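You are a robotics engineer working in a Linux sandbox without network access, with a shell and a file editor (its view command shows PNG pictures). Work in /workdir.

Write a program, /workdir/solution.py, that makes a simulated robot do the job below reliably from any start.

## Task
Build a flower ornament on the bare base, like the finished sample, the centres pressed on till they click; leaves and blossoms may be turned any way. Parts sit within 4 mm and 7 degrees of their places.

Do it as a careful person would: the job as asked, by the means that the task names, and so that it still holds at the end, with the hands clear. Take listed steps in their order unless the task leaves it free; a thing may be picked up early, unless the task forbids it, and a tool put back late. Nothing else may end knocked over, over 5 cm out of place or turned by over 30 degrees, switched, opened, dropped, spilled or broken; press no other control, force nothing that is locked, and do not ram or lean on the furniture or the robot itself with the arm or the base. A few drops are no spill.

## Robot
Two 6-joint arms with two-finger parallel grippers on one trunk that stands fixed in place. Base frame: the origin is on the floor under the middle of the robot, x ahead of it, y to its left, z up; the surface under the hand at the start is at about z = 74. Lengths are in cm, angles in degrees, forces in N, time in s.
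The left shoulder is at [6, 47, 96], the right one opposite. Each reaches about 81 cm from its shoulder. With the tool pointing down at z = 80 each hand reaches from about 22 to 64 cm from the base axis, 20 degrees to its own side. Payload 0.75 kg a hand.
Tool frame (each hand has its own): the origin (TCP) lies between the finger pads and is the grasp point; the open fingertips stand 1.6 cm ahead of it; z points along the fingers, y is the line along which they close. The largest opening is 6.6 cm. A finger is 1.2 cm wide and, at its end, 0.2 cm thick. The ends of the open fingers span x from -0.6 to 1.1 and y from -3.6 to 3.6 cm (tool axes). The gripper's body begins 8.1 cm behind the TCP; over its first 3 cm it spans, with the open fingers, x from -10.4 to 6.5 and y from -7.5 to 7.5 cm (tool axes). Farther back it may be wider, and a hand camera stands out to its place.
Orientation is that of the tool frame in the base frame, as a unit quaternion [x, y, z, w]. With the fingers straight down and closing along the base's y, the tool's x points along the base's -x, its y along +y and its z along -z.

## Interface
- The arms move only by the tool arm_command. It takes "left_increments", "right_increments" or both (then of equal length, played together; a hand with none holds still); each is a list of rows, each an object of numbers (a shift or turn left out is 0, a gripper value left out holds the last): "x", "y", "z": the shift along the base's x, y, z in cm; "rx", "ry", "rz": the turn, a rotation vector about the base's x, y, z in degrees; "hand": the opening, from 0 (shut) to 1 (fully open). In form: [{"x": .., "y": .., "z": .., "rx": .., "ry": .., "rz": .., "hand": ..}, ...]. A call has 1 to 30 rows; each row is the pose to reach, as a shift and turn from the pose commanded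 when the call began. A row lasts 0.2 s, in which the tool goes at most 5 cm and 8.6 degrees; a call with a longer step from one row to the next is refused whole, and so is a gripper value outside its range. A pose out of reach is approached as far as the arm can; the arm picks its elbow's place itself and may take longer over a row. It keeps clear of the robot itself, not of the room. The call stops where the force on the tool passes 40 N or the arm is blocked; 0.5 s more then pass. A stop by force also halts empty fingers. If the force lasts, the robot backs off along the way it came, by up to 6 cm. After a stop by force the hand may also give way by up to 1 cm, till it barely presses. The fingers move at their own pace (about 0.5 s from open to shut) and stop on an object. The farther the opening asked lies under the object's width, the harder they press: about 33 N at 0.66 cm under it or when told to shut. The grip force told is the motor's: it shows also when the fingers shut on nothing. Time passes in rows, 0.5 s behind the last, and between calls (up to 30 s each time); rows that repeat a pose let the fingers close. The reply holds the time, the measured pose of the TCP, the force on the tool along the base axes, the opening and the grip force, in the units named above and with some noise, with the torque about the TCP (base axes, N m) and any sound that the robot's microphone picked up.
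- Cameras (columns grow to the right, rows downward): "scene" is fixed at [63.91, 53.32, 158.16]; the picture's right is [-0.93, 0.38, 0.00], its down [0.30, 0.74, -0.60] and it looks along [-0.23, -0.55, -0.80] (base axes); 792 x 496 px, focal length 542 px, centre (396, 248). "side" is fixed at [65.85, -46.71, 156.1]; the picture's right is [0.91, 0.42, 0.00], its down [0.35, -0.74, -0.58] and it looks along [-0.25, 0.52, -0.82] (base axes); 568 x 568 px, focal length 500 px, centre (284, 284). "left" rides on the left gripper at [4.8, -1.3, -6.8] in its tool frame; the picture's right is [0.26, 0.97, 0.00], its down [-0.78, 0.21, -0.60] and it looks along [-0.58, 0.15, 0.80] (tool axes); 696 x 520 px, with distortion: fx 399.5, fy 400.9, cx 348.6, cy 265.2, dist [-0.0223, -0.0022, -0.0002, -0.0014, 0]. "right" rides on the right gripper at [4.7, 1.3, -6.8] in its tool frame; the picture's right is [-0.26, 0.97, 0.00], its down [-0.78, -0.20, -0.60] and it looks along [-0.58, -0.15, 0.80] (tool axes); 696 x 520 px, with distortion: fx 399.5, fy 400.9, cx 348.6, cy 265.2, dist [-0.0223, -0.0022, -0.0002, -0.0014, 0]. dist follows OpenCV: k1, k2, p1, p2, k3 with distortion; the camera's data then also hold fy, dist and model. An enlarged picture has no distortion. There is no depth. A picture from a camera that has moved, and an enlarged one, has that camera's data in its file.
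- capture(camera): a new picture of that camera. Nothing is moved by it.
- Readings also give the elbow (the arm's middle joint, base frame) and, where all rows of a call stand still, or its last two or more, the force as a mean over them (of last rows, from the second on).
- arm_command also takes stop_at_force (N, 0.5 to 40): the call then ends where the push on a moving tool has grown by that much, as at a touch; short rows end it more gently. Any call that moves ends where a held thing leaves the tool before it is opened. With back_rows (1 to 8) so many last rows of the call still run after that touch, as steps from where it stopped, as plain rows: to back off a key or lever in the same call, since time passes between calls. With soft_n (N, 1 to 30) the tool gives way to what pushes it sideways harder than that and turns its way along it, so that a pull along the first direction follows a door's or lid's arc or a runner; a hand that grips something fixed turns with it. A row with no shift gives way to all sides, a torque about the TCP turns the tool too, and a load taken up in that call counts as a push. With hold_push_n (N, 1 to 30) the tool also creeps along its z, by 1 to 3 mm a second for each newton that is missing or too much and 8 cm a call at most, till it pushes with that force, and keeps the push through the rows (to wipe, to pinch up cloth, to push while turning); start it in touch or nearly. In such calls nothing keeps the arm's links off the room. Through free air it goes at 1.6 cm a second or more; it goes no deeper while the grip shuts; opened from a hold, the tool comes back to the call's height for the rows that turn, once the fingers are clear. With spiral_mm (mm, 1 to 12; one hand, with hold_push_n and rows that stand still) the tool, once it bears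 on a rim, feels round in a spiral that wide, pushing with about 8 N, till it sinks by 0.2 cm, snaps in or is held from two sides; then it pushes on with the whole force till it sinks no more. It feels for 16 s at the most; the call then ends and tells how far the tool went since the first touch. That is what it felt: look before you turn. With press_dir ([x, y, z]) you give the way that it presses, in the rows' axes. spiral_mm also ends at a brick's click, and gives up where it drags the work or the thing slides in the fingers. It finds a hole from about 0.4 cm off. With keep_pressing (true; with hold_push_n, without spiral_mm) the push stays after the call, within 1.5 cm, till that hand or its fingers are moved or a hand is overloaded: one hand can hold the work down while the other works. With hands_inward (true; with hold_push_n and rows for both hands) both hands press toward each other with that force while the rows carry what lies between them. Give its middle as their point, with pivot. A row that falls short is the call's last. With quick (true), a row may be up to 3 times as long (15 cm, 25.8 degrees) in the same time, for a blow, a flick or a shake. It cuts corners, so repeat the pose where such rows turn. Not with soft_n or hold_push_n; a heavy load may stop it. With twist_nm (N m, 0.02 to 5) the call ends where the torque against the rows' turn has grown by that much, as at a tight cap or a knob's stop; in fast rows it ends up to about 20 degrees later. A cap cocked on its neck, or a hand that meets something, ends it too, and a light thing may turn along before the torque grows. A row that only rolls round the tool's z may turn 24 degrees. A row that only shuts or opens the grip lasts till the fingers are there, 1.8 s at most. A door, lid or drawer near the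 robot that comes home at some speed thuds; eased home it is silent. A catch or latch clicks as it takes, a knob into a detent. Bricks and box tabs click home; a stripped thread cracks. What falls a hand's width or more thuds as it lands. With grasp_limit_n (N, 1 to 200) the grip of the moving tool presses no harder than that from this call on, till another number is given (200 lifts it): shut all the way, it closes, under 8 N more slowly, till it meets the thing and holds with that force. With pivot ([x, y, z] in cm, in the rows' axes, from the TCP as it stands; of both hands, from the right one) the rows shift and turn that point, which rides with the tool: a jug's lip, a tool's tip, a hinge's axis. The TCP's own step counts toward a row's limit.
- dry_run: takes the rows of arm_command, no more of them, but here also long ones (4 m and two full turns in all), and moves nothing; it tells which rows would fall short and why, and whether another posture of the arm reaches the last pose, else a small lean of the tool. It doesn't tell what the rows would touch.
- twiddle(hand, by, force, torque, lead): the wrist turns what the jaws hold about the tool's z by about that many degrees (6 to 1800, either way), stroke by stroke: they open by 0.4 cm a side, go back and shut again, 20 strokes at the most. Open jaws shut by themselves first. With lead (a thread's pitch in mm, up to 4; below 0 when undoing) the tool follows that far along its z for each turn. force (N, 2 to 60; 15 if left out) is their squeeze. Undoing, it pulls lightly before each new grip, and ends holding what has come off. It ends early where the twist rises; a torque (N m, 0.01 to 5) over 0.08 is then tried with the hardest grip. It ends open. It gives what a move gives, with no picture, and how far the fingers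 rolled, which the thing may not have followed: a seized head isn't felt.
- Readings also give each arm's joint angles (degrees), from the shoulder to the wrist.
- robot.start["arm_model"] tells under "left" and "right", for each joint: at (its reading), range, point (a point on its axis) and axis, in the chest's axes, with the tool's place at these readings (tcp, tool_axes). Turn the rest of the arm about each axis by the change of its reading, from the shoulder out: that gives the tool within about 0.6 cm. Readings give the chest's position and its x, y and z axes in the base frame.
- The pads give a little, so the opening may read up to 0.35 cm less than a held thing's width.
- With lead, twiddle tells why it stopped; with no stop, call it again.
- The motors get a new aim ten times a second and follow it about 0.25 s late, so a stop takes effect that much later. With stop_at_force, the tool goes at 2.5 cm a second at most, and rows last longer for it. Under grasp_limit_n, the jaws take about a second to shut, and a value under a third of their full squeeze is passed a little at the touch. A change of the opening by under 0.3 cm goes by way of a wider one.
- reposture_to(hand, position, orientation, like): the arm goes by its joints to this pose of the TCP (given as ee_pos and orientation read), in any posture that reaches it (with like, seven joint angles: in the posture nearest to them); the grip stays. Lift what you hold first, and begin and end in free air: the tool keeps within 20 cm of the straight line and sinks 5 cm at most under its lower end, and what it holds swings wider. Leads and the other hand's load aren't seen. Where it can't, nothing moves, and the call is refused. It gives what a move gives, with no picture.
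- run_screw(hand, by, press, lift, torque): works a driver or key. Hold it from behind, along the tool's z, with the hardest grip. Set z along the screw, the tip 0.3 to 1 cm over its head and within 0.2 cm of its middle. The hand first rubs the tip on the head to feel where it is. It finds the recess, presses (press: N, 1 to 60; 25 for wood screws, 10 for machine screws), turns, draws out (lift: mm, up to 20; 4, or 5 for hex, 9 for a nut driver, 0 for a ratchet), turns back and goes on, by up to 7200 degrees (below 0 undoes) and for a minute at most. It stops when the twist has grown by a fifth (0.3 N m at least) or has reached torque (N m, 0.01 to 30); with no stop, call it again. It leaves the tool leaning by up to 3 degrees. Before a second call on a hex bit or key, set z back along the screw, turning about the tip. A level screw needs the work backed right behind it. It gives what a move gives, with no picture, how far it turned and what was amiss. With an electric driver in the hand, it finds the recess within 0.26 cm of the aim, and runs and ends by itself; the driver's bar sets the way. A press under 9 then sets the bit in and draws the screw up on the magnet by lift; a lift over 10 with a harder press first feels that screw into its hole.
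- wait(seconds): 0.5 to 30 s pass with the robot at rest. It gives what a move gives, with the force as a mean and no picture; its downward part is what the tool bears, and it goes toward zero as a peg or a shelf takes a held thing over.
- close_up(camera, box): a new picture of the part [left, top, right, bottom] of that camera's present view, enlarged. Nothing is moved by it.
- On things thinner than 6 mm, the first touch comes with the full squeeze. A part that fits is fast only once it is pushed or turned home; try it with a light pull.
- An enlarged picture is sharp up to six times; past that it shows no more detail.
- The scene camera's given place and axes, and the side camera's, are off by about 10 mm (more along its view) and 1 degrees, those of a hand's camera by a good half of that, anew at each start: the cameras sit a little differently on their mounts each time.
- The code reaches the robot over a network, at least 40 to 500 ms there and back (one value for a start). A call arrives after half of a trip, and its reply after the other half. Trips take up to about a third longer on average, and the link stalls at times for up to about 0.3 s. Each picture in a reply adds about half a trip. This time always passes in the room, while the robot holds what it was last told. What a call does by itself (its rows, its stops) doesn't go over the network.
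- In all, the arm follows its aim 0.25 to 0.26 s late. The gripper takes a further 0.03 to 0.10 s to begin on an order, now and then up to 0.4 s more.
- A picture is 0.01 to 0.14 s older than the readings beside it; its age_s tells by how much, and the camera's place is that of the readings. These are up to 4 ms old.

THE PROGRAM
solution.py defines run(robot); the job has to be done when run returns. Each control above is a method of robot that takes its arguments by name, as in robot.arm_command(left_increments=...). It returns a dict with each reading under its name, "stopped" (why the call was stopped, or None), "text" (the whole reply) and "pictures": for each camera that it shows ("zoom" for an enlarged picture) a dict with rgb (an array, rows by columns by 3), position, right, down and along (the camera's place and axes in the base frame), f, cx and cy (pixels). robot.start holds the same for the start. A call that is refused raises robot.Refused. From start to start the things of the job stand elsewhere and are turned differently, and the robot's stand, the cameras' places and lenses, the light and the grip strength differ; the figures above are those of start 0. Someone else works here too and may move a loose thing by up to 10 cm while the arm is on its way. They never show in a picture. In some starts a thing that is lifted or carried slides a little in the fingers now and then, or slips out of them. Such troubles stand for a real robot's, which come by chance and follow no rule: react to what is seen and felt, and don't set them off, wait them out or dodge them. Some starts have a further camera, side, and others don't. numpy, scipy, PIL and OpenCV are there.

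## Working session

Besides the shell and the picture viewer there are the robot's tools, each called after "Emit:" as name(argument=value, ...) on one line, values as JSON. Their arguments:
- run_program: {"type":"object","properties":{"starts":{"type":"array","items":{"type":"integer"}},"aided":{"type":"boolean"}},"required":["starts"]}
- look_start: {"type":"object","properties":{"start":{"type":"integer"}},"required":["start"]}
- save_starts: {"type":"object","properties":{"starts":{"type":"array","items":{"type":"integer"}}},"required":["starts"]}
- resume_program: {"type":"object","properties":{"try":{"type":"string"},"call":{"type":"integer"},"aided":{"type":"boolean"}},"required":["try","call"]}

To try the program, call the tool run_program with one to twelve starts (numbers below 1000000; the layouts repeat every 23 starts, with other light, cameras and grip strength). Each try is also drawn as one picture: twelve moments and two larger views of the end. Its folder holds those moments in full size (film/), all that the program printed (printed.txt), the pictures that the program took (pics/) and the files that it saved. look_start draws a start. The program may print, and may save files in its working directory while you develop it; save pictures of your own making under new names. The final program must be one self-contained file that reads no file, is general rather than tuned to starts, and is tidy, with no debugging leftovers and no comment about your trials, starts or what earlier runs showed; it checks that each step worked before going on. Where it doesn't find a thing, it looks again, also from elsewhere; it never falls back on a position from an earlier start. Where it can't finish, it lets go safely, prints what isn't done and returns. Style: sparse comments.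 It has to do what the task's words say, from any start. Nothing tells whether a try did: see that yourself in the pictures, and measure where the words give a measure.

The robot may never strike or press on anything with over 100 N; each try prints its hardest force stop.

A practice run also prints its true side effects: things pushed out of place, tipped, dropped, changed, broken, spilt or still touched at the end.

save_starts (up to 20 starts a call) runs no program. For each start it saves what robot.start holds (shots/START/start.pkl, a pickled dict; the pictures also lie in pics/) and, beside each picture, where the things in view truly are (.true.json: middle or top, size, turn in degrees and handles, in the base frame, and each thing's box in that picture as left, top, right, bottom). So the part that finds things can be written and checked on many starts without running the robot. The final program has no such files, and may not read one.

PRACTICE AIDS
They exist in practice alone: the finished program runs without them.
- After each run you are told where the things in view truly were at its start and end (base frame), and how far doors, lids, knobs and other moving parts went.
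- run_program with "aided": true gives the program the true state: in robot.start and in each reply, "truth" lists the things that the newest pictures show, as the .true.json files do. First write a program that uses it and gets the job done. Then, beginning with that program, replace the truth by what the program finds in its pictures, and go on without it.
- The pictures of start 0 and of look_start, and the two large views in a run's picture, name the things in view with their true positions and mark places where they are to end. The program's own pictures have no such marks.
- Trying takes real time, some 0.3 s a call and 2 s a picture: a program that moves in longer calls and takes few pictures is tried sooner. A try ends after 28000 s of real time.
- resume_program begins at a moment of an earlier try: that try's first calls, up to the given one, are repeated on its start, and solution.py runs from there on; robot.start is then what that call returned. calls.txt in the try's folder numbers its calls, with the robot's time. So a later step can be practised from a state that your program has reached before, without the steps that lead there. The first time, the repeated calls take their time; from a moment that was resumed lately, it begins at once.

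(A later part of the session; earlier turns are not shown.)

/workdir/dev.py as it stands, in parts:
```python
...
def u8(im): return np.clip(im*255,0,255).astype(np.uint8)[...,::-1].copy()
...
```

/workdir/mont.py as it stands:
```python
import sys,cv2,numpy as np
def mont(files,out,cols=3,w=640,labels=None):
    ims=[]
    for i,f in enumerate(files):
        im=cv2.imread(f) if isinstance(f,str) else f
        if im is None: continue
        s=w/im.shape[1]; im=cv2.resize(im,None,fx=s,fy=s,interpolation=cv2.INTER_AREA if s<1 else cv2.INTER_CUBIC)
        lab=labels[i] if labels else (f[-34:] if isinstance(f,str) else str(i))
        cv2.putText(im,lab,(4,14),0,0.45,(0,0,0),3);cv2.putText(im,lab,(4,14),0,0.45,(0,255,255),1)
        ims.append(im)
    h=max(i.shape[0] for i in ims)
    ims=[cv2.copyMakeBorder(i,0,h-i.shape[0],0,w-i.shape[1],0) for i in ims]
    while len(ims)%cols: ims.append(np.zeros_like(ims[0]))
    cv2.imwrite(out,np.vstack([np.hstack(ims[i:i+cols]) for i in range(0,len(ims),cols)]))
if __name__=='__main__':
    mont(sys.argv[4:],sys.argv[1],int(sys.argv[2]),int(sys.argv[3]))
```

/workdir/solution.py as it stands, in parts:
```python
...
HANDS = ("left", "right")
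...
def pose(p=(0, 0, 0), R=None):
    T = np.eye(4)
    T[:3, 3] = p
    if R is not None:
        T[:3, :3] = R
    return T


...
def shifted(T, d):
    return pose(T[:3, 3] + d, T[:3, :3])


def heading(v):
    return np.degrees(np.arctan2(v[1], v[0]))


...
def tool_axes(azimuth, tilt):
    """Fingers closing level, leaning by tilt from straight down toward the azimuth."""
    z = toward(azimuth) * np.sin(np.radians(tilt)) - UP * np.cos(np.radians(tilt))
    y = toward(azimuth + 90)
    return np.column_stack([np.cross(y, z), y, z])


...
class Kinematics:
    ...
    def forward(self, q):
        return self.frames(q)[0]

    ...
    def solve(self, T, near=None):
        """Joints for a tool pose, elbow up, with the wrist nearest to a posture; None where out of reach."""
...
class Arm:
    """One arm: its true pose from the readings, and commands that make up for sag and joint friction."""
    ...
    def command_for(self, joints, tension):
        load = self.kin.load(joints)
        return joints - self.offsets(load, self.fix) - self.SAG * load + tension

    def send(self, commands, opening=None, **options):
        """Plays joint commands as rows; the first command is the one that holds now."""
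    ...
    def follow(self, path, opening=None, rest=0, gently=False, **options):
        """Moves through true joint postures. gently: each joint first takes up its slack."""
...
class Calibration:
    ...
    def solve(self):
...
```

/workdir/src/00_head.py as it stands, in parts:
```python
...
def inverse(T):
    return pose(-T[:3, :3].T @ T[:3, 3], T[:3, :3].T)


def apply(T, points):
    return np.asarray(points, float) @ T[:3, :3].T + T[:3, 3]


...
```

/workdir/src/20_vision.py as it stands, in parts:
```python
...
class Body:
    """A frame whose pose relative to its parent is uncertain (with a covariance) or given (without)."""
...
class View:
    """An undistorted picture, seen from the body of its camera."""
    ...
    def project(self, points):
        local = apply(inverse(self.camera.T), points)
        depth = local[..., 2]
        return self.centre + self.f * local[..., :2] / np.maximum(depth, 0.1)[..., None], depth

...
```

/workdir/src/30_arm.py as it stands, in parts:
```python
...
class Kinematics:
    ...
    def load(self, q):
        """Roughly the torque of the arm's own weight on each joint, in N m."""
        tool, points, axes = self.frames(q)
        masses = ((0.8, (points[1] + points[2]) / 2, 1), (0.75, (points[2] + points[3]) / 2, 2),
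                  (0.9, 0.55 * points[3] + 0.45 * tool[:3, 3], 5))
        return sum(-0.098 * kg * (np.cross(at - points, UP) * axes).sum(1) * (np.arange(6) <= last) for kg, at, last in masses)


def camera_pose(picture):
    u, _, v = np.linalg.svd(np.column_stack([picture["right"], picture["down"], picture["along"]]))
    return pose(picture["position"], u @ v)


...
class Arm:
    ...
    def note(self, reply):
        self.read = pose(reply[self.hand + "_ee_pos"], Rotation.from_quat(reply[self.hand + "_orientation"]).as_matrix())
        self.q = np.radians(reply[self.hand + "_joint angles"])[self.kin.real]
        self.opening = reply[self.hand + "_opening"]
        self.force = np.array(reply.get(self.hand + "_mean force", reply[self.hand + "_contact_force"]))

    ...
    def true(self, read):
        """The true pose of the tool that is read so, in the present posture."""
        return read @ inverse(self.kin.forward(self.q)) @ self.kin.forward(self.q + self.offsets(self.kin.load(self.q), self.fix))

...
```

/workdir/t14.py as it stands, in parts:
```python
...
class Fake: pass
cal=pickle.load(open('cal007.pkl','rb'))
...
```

Emit:
run_program(starts=[0,10])

```text
start 0: the program ran to its end; ended at 181 s after 183 calls; force stops 0; side effects: none; picture: runs/009_start0/film.png
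truly, at the start (base frame, cm): bare clay base middle [51.3, -0.5, 76.2], turned -90.0 degrees; short stem middle [35.4, 20.7, 80.7], turned -100.0 degrees; clay leaf pair middle [64.7, 17.5, 74.5], turned 99.0 degrees; pink clay blossom middle [46.0, 29.6, 74.5], turned 67.0 degrees; tallest stem middle [46.0, 18.9, 82.7], turned -100.0 degrees; clay leaf pair middle [39.9, 6.6, 74.5], turned 2.0 degrees; blue clay blossom middle [38.6, -0.5, 74.5], turned -58.0 degrees; shortest stem middle [40.7, 19.8, 79.7], turned -100.0 degrees; clay leaf pair middle [54.1, -22.3, 74.5], turned 11.0 degrees; white clay blossom middle [39.4, -16.5, 74.5], turned 169.0 degrees; tall stem middle [51.3, 17.9, 81.7], turned -100.0 degrees; clay leaf pair middle [62.6, 10.1, 74.5], turned 6.0 degrees; purple clay blossom middle [28.2, -21.2, 74.5], turned -94.0 degrees; red heart bead middle [64.3, -22.2, 74.6], turned -102.0 degrees; orange heart bead middle [29.3, 4.9, 74.6], turned -147.0 degrees; flower centre middle [27.9, 15.7, 74.7], turned 5.0 degrees
truly, at the end (base frame, cm): bare clay base middle [51.3, -0.5, 76.2], turned -90.0 degrees; short stem middle [35.4, 20.7, 80.7], turned -100.0 degrees; clay leaf pair middle [64.7, 17.5, 74.5], turned 99.0 degrees; pink clay blossom middle [46.0, 29.6, 74.5], turned 67.0 degrees; tallest stem middle [46.0, 18.9, 82.7], turned -100.0 degrees; clay leaf pair middle [39.9, 6.6, 74.5], turned 2.0 degrees; blue clay blossom middle [38.6, -0.5, 74.5], turned -58.0 degrees; shortest stem middle [40.7, 19.8, 79.7], turned -100.0 degrees; clay leaf pair middle [54.1, -22.3, 74.5], turned 11.0 degrees; white clay blossom middle [39.4, -16.5, 74.5], turned 169.0 degrees; tall stem middle [51.3, 17.9, 81.7], turned -100.0 degrees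; clay leaf pair middle [62.6, 10.1, 74.5], turned 6.0 degrees; purple clay blossom middle [28.2, -21.2, 74.5], turned -94.0 degrees; red heart bead middle [64.3, -22.2, 74.6], turned -102.0 degrees; orange heart bead middle [29.3, 4.9, 74.6], turned -147.0 degrees; flower centre middle [27.9, 15.7, 74.7], turned 5.0 degrees

start 10: the program ran to its end; ended at 161 s after 183 calls; force stops 0; side effects: none; picture: runs/009_start10/film.png
truly, at the start (base frame, cm): bare clay base middle [47.6, 5.0, 76.2], turned -90.0 degrees; short stem middle [29.7, 24.2, 80.7], turned -90.0 degrees; clay leaf pair middle [62.3, 20.9, 74.5], turned 152.0 degrees; pink clay blossom middle [21.9, 10.6, 74.5], turned -164.0 degrees; tallest stem middle [40.5, 24.2, 82.7], turned -90.0 degrees; clay leaf pair middle [32.5, 9.2, 74.5], turned -62.0 degrees; blue clay blossom middle [34.8, -2.6, 74.5], turned 167.0 degrees; shortest stem middle [35.1, 24.2, 79.7], turned -90.0 degrees; clay leaf pair middle [61.3, 5.7, 74.5], turned -86.0 degrees; white clay blossom middle [59.8, -10.8, 74.5], turned -115.0 degrees; tall stem middle [45.9, 24.2, 81.7], turned -90.0 degrees; clay leaf pair middle [25.9, -9.3, 74.5], turned 41.0 degrees; purple clay blossom middle [46.6, -15.6, 74.5], turned -32.0 degrees; red heart bead middle [28.3, -19.2, 74.6], turned 172.0 degrees; orange heart bead middle [38.3, -22.4, 74.6], turned 71.0 degrees; flower centre middle [62.3, 32.6, 74.7], turned 11.0 degrees
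truly, at the end (base frame, cm): bare clay base middle [47.6, 5.0, 76.2], turned -90.0 degrees; short stem middle [29.7, 24.2, 80.7], turned -90.0 degrees; clay leaf pair middle [62.3, 20.9, 74.5], turned 152.0 degrees; pink clay blossom middle [21.9, 10.6, 74.5], turned -164.0 degrees; tallest stem middle [40.5, 24.2, 82.7], turned -90.0 degrees; clay leaf pair middle [32.5, 9.2, 74.5], turned -62.0 degrees; blue clay blossom middle [34.8, -2.6, 74.5], turned 167.0 degrees; shortest stem middle [35.1, 24.2, 79.7], turned -90.0 degrees; clay leaf pair middle [61.3, 5.7, 74.5], turned -86.0 degrees; white clay blossom middle [59.8, -10.8, 74.5], turned -115.0 degrees; tall stem middle [45.9, 24.2, 81.7], turned -90.0 degrees; clay leaf pair middle [25.9, -9.3, 74.5], turned 41.0 degrees; purple clay blossom middle [46.6, -15.6, 74.5], turned -32.0 degrees; red heart bead middle [28.3, -19.2, 74.6], turned 172.0 degrees; orange heart bead middle [38.3, -22.4, 74.6], turned 71.0 degrees; flower centre middle [62.3, 32.6, 74.7], turned 11.0 degrees
```

```bash
cd /workdir; cat >> dev.py <<'E'
def plot(series,w=620,h=400,title=''):
    im=np.full((h,w,3),255,np.uint8); Y=np.concatenate([np.ravel(s) for s in series]); lo,hi=Y.min()-1e-6,Y.max()+1e-6; cols=[(0,0,0),(0,0,220),(0,160,0),(220,0,0),(0,180,220),(200,0,200),(180,180,0),(120,120,120)]
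    st=10**np.floor(np.log10((hi-lo)/2))
    for g in np.arange(np.ceil(lo/st)*st,hi,st):
        y=int(h-10-(g-lo)/(hi-lo)*(h-30)); cv2.line(im,(0,y),(w,y),(225,225,225)); cv2.putText(im,'%g'%round(g,4),(2,y),0,.35,(0,0,0))
    for s,c in zip(series,cols):
        p=np.column_stack([np.linspace(30,w-5,len(s)),h-10-(np.array(s)-lo)/(hi-lo)*(h-30)]).astype(np.int32); cv2.polylines(im,[p],False,c,1,cv2.LINE_AA)
        for u in p: cv2.circle(im,tuple(u.tolist()),2,c,-1)
    cv2.putText(im,title,(60,14),0,.5,(0,0,0)); return im
E
cat > t16.py <<'E'
from dev import *
ims=[]
for s in (0,10):
    log=pickle.load(open(f'runs/009_start{s}/log.pkl','rb'))
    for j in dict.fromkeys(l[0] for l in log):
        L=[l for l in log if l[0]==j]; c=np.array([l[1] for l in L]); q=np.array([l[2] for l in L]); p=np.array([l[4] for l in L]); pc=np.array([l[5] for l in L])
        if isinstance(j,int): ims.append(plot([c[:,j]]+list((q-q[0]).T),title=f'joint {j}: cmd black, r g b yellow magenta cyan'))
        else: ims.append(plot([pc[:,'xyz'.index(j)]]+list((p-p[0]).T),title=j))
cv2.imwrite('v/a.png',np.vstack([np.hstack(ims[:3]),np.hstack(ims[3:])]))
E
python3 t16.py
```

```text
(no output)
```

View /workdir/v/a.png

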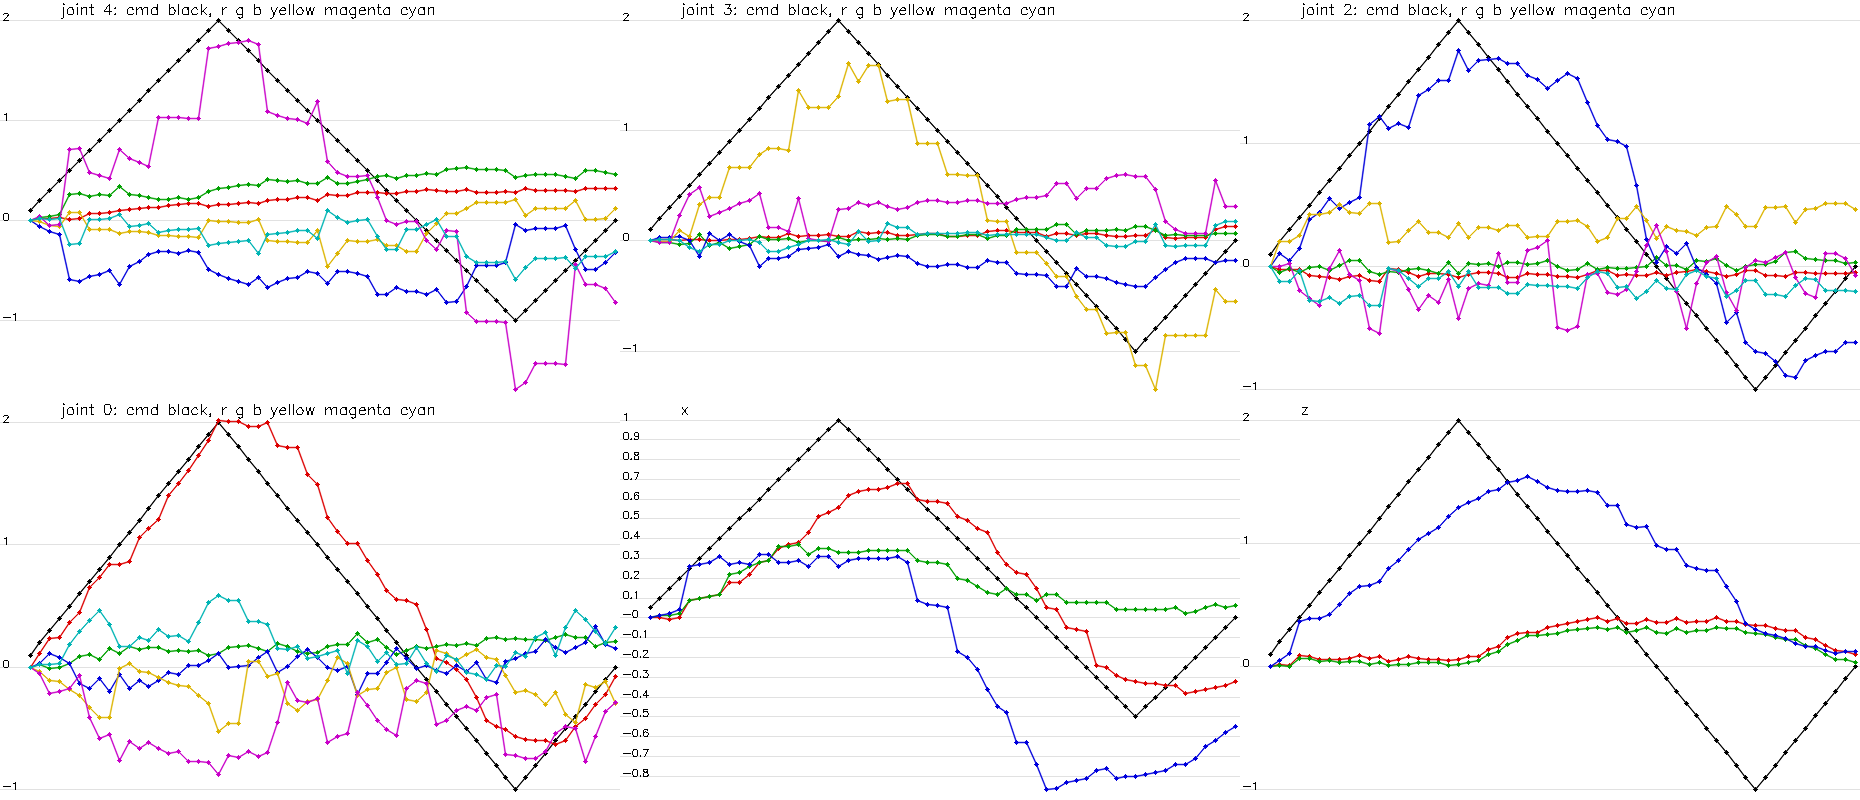

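```bash
cd /workdir; cat > explore5.py <<'E'

import pickle
def run(robot):
    S=robot.start; A={h:Arm(robot,h) for h in HANDS}; D=np.degrees; log=[]
    def at(a,p,t,off=0): return pose(p,tool_axes(heading(np.array(p)-a.kin.shoulder)+off,t))
    for a in A.values(): a.follow([a.kin.solve(at(a,[26,-30*a.kin.side,104],20))])
    a=A['right']; a.follow([a.kin.solve(at(a,[50,-5,90],25))],rest=3)
    mode=int(S['left_ee_pos'][0]<35)
    c=c0=a.command_for(a.joints,a.tension); T0=a.kin.forward(c0); away=np.radians([1.2,-3,-2.2,1.5,1.5,1.5])
    for j in (('same','x',4) if mode else ('slow','z','xslow')):
        for k in range(24):
            if j in('x','xslow'): c1=a.kin.solve(shifted(T0,[0.02*k,0,0]))
            elif j=='z': c1=a.kin.solve(shifted(T0,[0,0,0.02*k]))
            elif j==4: c1=c0+np.radians(0.05*k)*np.eye(6)[j]
            else: c1=c0
            n=8 if 'slow' in str(j) else 2
            r=a.send([c,c1+away,c1+away,c1+away]+[c1+away*(1-(i+1)/n) for i in range(n)]+[c1]); c=c1; log.append((j,D(c1-c0),D(a.joints),D(a.q),a.read[:3,3],a.kin.forward(c1)[:3,3]-T0[:3,3]))
    pickle.dump(log,open('log.pkl','wb'))
E
cat src/*.py explore5.py > solution.py
```

```text
(no output)
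```

Emit:
run_program(starts=[0,10], aided=true)

```text
start 0: the program ran to its end; ended at 164 s after 75 calls; force stops 0; side effects: none; picture: runs/010_start0/film.png
truly, at the start (base frame, cm): bare clay base middle [51.3, -0.5, 76.2], turned -90.0 degrees; short stem middle [35.4, 20.7, 80.7], turned -100.0 degrees; clay leaf pair middle [64.7, 17.5, 74.5], turned 99.0 degrees; pink clay blossom middle [46.0, 29.6, 74.5], turned 67.0 degrees; tallest stem middle [46.0, 18.9, 82.7], turned -100.0 degrees; clay leaf pair middle [39.9, 6.6, 74.5], turned 2.0 degrees; blue clay blossom middle [38.6, -0.5, 74.5], turned -58.0 degrees; shortest stem middle [40.7, 19.8, 79.7], turned -100.0 degrees; clay leaf pair middle [54.1, -22.3, 74.5], turned 11.0 degrees; white clay blossom middle [39.4, -16.5, 74.5], turned 169.0 degrees; tall stem middle [51.3, 17.9, 81.7], turned -100.0 degrees; clay leaf pair middle [62.6, 10.1, 74.5], turned 6.0 degrees; purple clay blossom middle [28.2, -21.2, 74.5], turned -94.0 degrees; red heart bead middle [64.3, -22.2, 74.6], turned -102.0 degrees; orange heart bead middle [29.3, 4.9, 74.6], turned -147.0 degrees; flower centre middle [27.9, 15.7, 74.7], turned 5.0 degrees
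truly, at the end (base frame, cm): bare clay base middle [51.3, -0.5, 76.2], turned -90.0 degrees; short stem middle [35.4, 20.7, 80.7], turned -100.0 degrees; clay leaf pair middle [64.7, 17.5, 74.5], turned 99.0 degrees; pink clay blossom middle [46.0, 29.6, 74.5], turned 67.0 degrees; tallest stem middle [46.0, 18.9, 82.7], turned -100.0 degrees; clay leaf pair middle [39.9, 6.6, 74.5], turned 2.0 degrees; blue clay blossom middle [38.6, -0.5, 74.5], turned -58.0 degrees; shortest stem middle [40.7, 19.8, 79.7], turned -100.0 degrees; clay leaf pair middle [54.1, -22.3, 74.5], turned 11.0 degrees; white clay blossom middle [39.4, -16.5, 74.5], turned 169.0 degrees; tall stem middle [51.3, 17.9, 81.7], turned -100.0 degrees; clay leaf pair middle [62.6, 10.1, 74.5], turned 6.0 degrees; purple clay blossom middle [28.2, -21.2, 74.5], turned -94.0 degrees; red heart bead middle [64.3, -22.2, 74.6], turned -102.0 degrees; orange heart bead middle [29.3, 4.9, 74.6], turned -147.0 degrees; flower centre middle [27.9, 15.7, 74.7], turned 5.0 degrees

start 10: the program ran to its end; ended at 213 s after 75 calls; force stops 0; side effects: none; picture: runs/010_start10/film.png
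truly, at the start (base frame, cm): bare clay base middle [47.6, 5.0, 76.2], turned -90.0 degrees; short stem middle [29.7, 24.2, 80.7], turned -90.0 degrees; clay leaf pair middle [62.3, 20.9, 74.5], turned 152.0 degrees; pink clay blossom middle [21.9, 10.6, 74.5], turned -164.0 degrees; tallest stem middle [40.5, 24.2, 82.7], turned -90.0 degrees; clay leaf pair middle [32.5, 9.2, 74.5], turned -62.0 degrees; blue clay blossom middle [34.8, -2.6, 74.5], turned 167.0 degrees; shortest stem middle [35.1, 24.2, 79.7], turned -90.0 degrees; clay leaf pair middle [61.3, 5.7, 74.5], turned -86.0 degrees; white clay blossom middle [59.8, -10.8, 74.5], turned -115.0 degrees; tall stem middle [45.9, 24.2, 81.7], turned -90.0 degrees; clay leaf pair middle [25.9, -9.3, 74.5], turned 41.0 degrees; purple clay blossom middle [46.6, -15.6, 74.5], turned -32.0 degrees; red heart bead middle [28.3, -19.2, 74.6], turned 172.0 degrees; orange heart bead middle [38.3, -22.4, 74.6], turned 71.0 degrees; flower centre middle [62.3, 32.6, 74.7], turned 11.0 degrees
truly, at the end (base frame, cm): bare clay base middle [47.6, 5.0, 76.2], turned -90.0 degrees; short stem middle [29.7, 24.2, 80.7], turned -90.0 degrees; clay leaf pair middle [62.3, 20.9, 74.5], turned 152.0 degrees; pink clay blossom middle [21.9, 10.6, 74.5], turned -164.0 degrees; tallest stem middle [40.5, 24.2, 82.7], turned -90.0 degrees; clay leaf pair middle [32.5, 9.2, 74.5], turned -62.0 degrees; blue clay blossom middle [34.8, -2.6, 74.5], turned 167.0 degrees; shortest stem middle [35.1, 24.2, 79.7], turned -90.0 degrees; clay leaf pair middle [61.3, 5.7, 74.5], turned -86.0 degrees; white clay blossom middle [59.8, -10.8, 74.5], turned -115.0 degrees; tall stem middle [45.9, 24.2, 81.7], turned -90.0 degrees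; clay leaf pair middle [25.9, -9.3, 74.5], turned 41.0 degrees; purple clay blossom middle [46.6, -15.6, 74.5], turned -32.0 degrees; red heart bead middle [28.3, -19.2, 74.6], turned 172.0 degrees; orange heart bead middle [38.3, -22.4, 74.6], turned 71.0 degrees; flower centre middle [62.3, 32.6, 74.7], turned 11.0 degrees
```

```bash
cd /workdir; cat > t16.py <<'E'
from dev import *
ims=[];im2=[]
for s in (0,10):
    log=pickle.load(open(f'runs/010_start{s}/log.pkl','rb'))
    for j in dict.fromkeys(l[0] for l in log):
        L=[l for l in log if l[0]==j]; c=np.array([l[1] for l in L]); q=np.array([l[2] for l in L]); p=np.array([l[4] for l in L]); pc=np.array([l[5] for l in L])
        e=q-c; ims.append(plot([0*c[:,0]]+list((e-e.mean(0)).T),310*2,230,title=f'{j}: joint error r g b yellow magenta cyan'))
        e=10*(p-pc); im2.append(plot([0*c[:,0]]+list((e-e.mean(0)).T),310*2,230,title=f'{j} position error mm'))
cv2.imwrite('v/a.png',np.vstack([np.hstack(ims[:3]),np.hstack(im2[:3]),np.hstack(ims[3:]),np.hstack(im2[3:])]))
E
python3 t16.py
```

```text
(no output)
```

View /workdir/v/a.png

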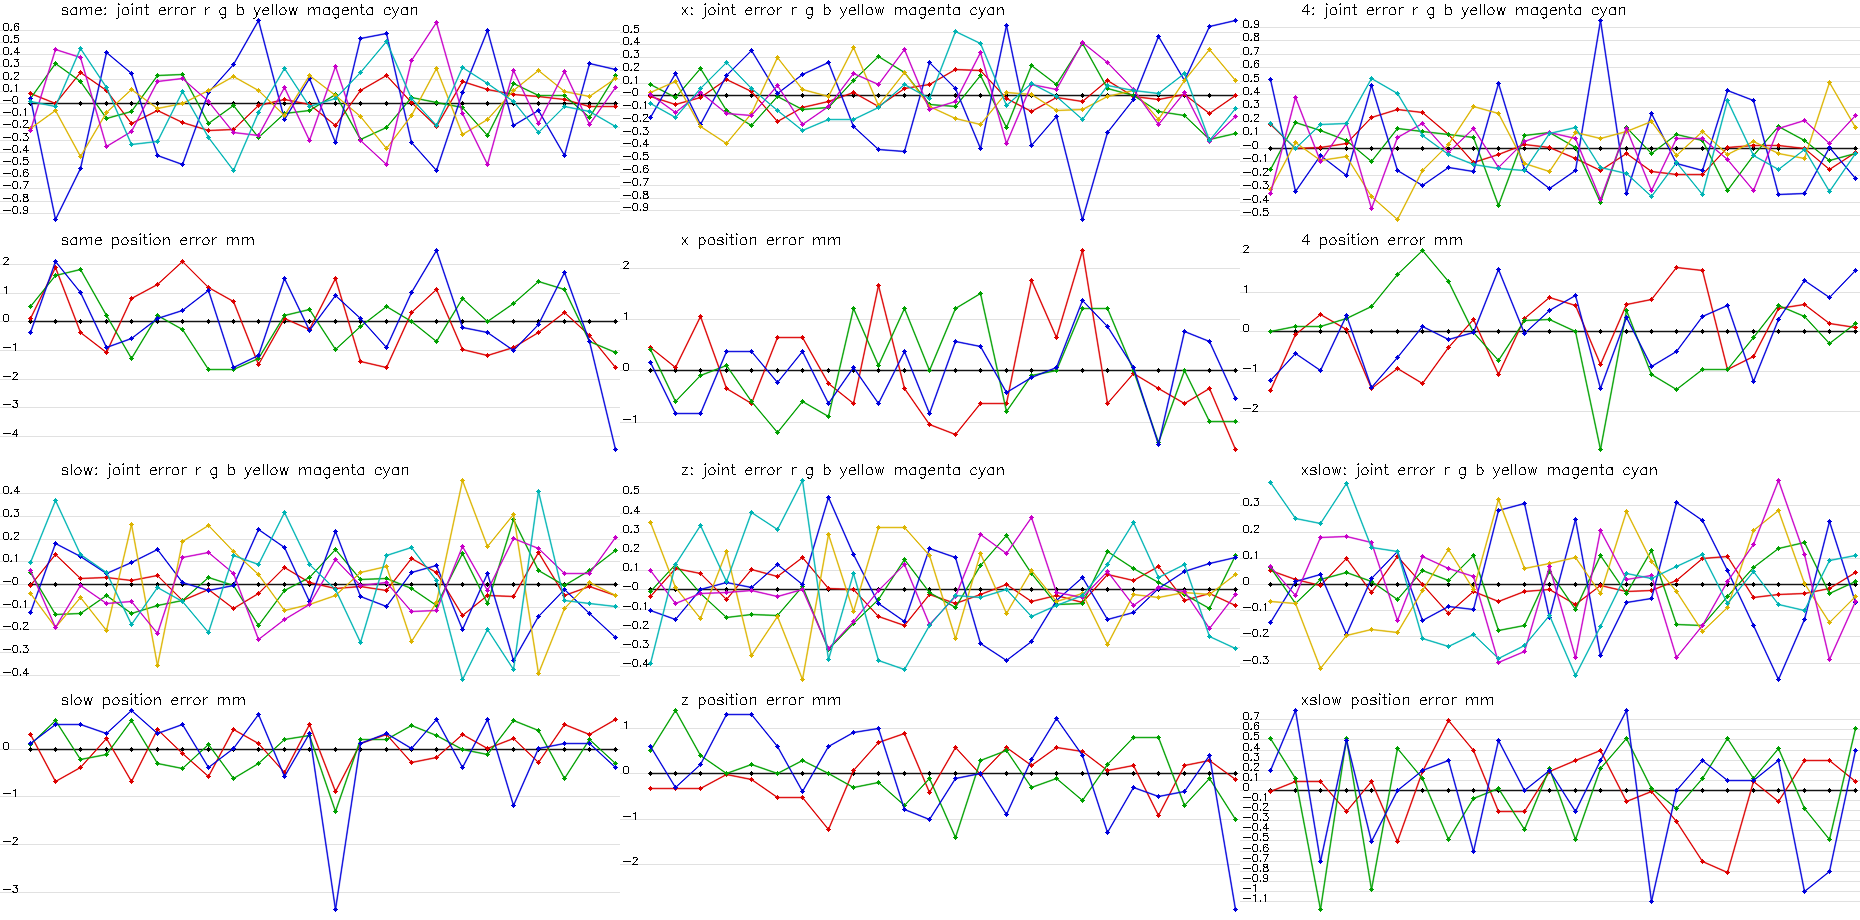

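```bash
cd /workdir; cat > t10.py <<'E'
from t14 import *
l=pickle.load(open('runs/005_start0/log.pkl','rb'))
log,pics=pickle.load(open(f'runs/007_start0/log.pkl','rb')); rb=Fake(); rb.start=pics[0][1]; arms={h:Arm(rb,h) for h in HANDS}
st=l[22][1]['state']
for h in HANDS: arms[h].fix=cal[0][0][h]; arms[h].note(st)
T=arms['left'].T; print(T)
BOX=[((-10.4,-2.6,-13),(0,2.6,-8.1)),((-3,-7.5,-11.1),(3,7.5,-8.1)),((2,-3,-11),(6.5,3,-6)),((-3,-3,-20),(3,3,-11))]
ims=[]
for i in (22,23,32,34):
    t,r=l[i]; pic=list(r['pictures'].values())[0]; C=camera_pose(pic)
    if t[1]=='right': a=arms['right']; C=a.true(C@inverse(a.nominal_mount))@a.mount
    v=View(pic,Body(C),np.ones(3)*1.6); im=u8(v.rgb)
    for (lo,hi),col in zip(BOX,[(0,0,255),(0,255,0),(255,255,0),(255,0,255)]):
        P=np.array([[(lo,hi)[(k>>j)&1][j] for j in range(3)] for k in range(8)]); uv=v.project(apply(T,P))[0].astype(int)
        for a_ in range(8):
            for j in range(3):
                if not (a_>>j)&1: cv2.line(im,tuple(uv[a_].tolist()),tuple(uv[a_|1<<j].tolist()),col,1,cv2.LINE_AA)
    ims.append(im)
mont(ims,'v/a.png',2,760)
E
python3 t10.py
```

```text
[[ -0.44   0.72   0.55  44.95]
 [  0.48   0.7   -0.53   8.07]
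 [ -0.76   0.03  -0.65 103.88]
 [  0.     0.     0.     1.  ]]
```

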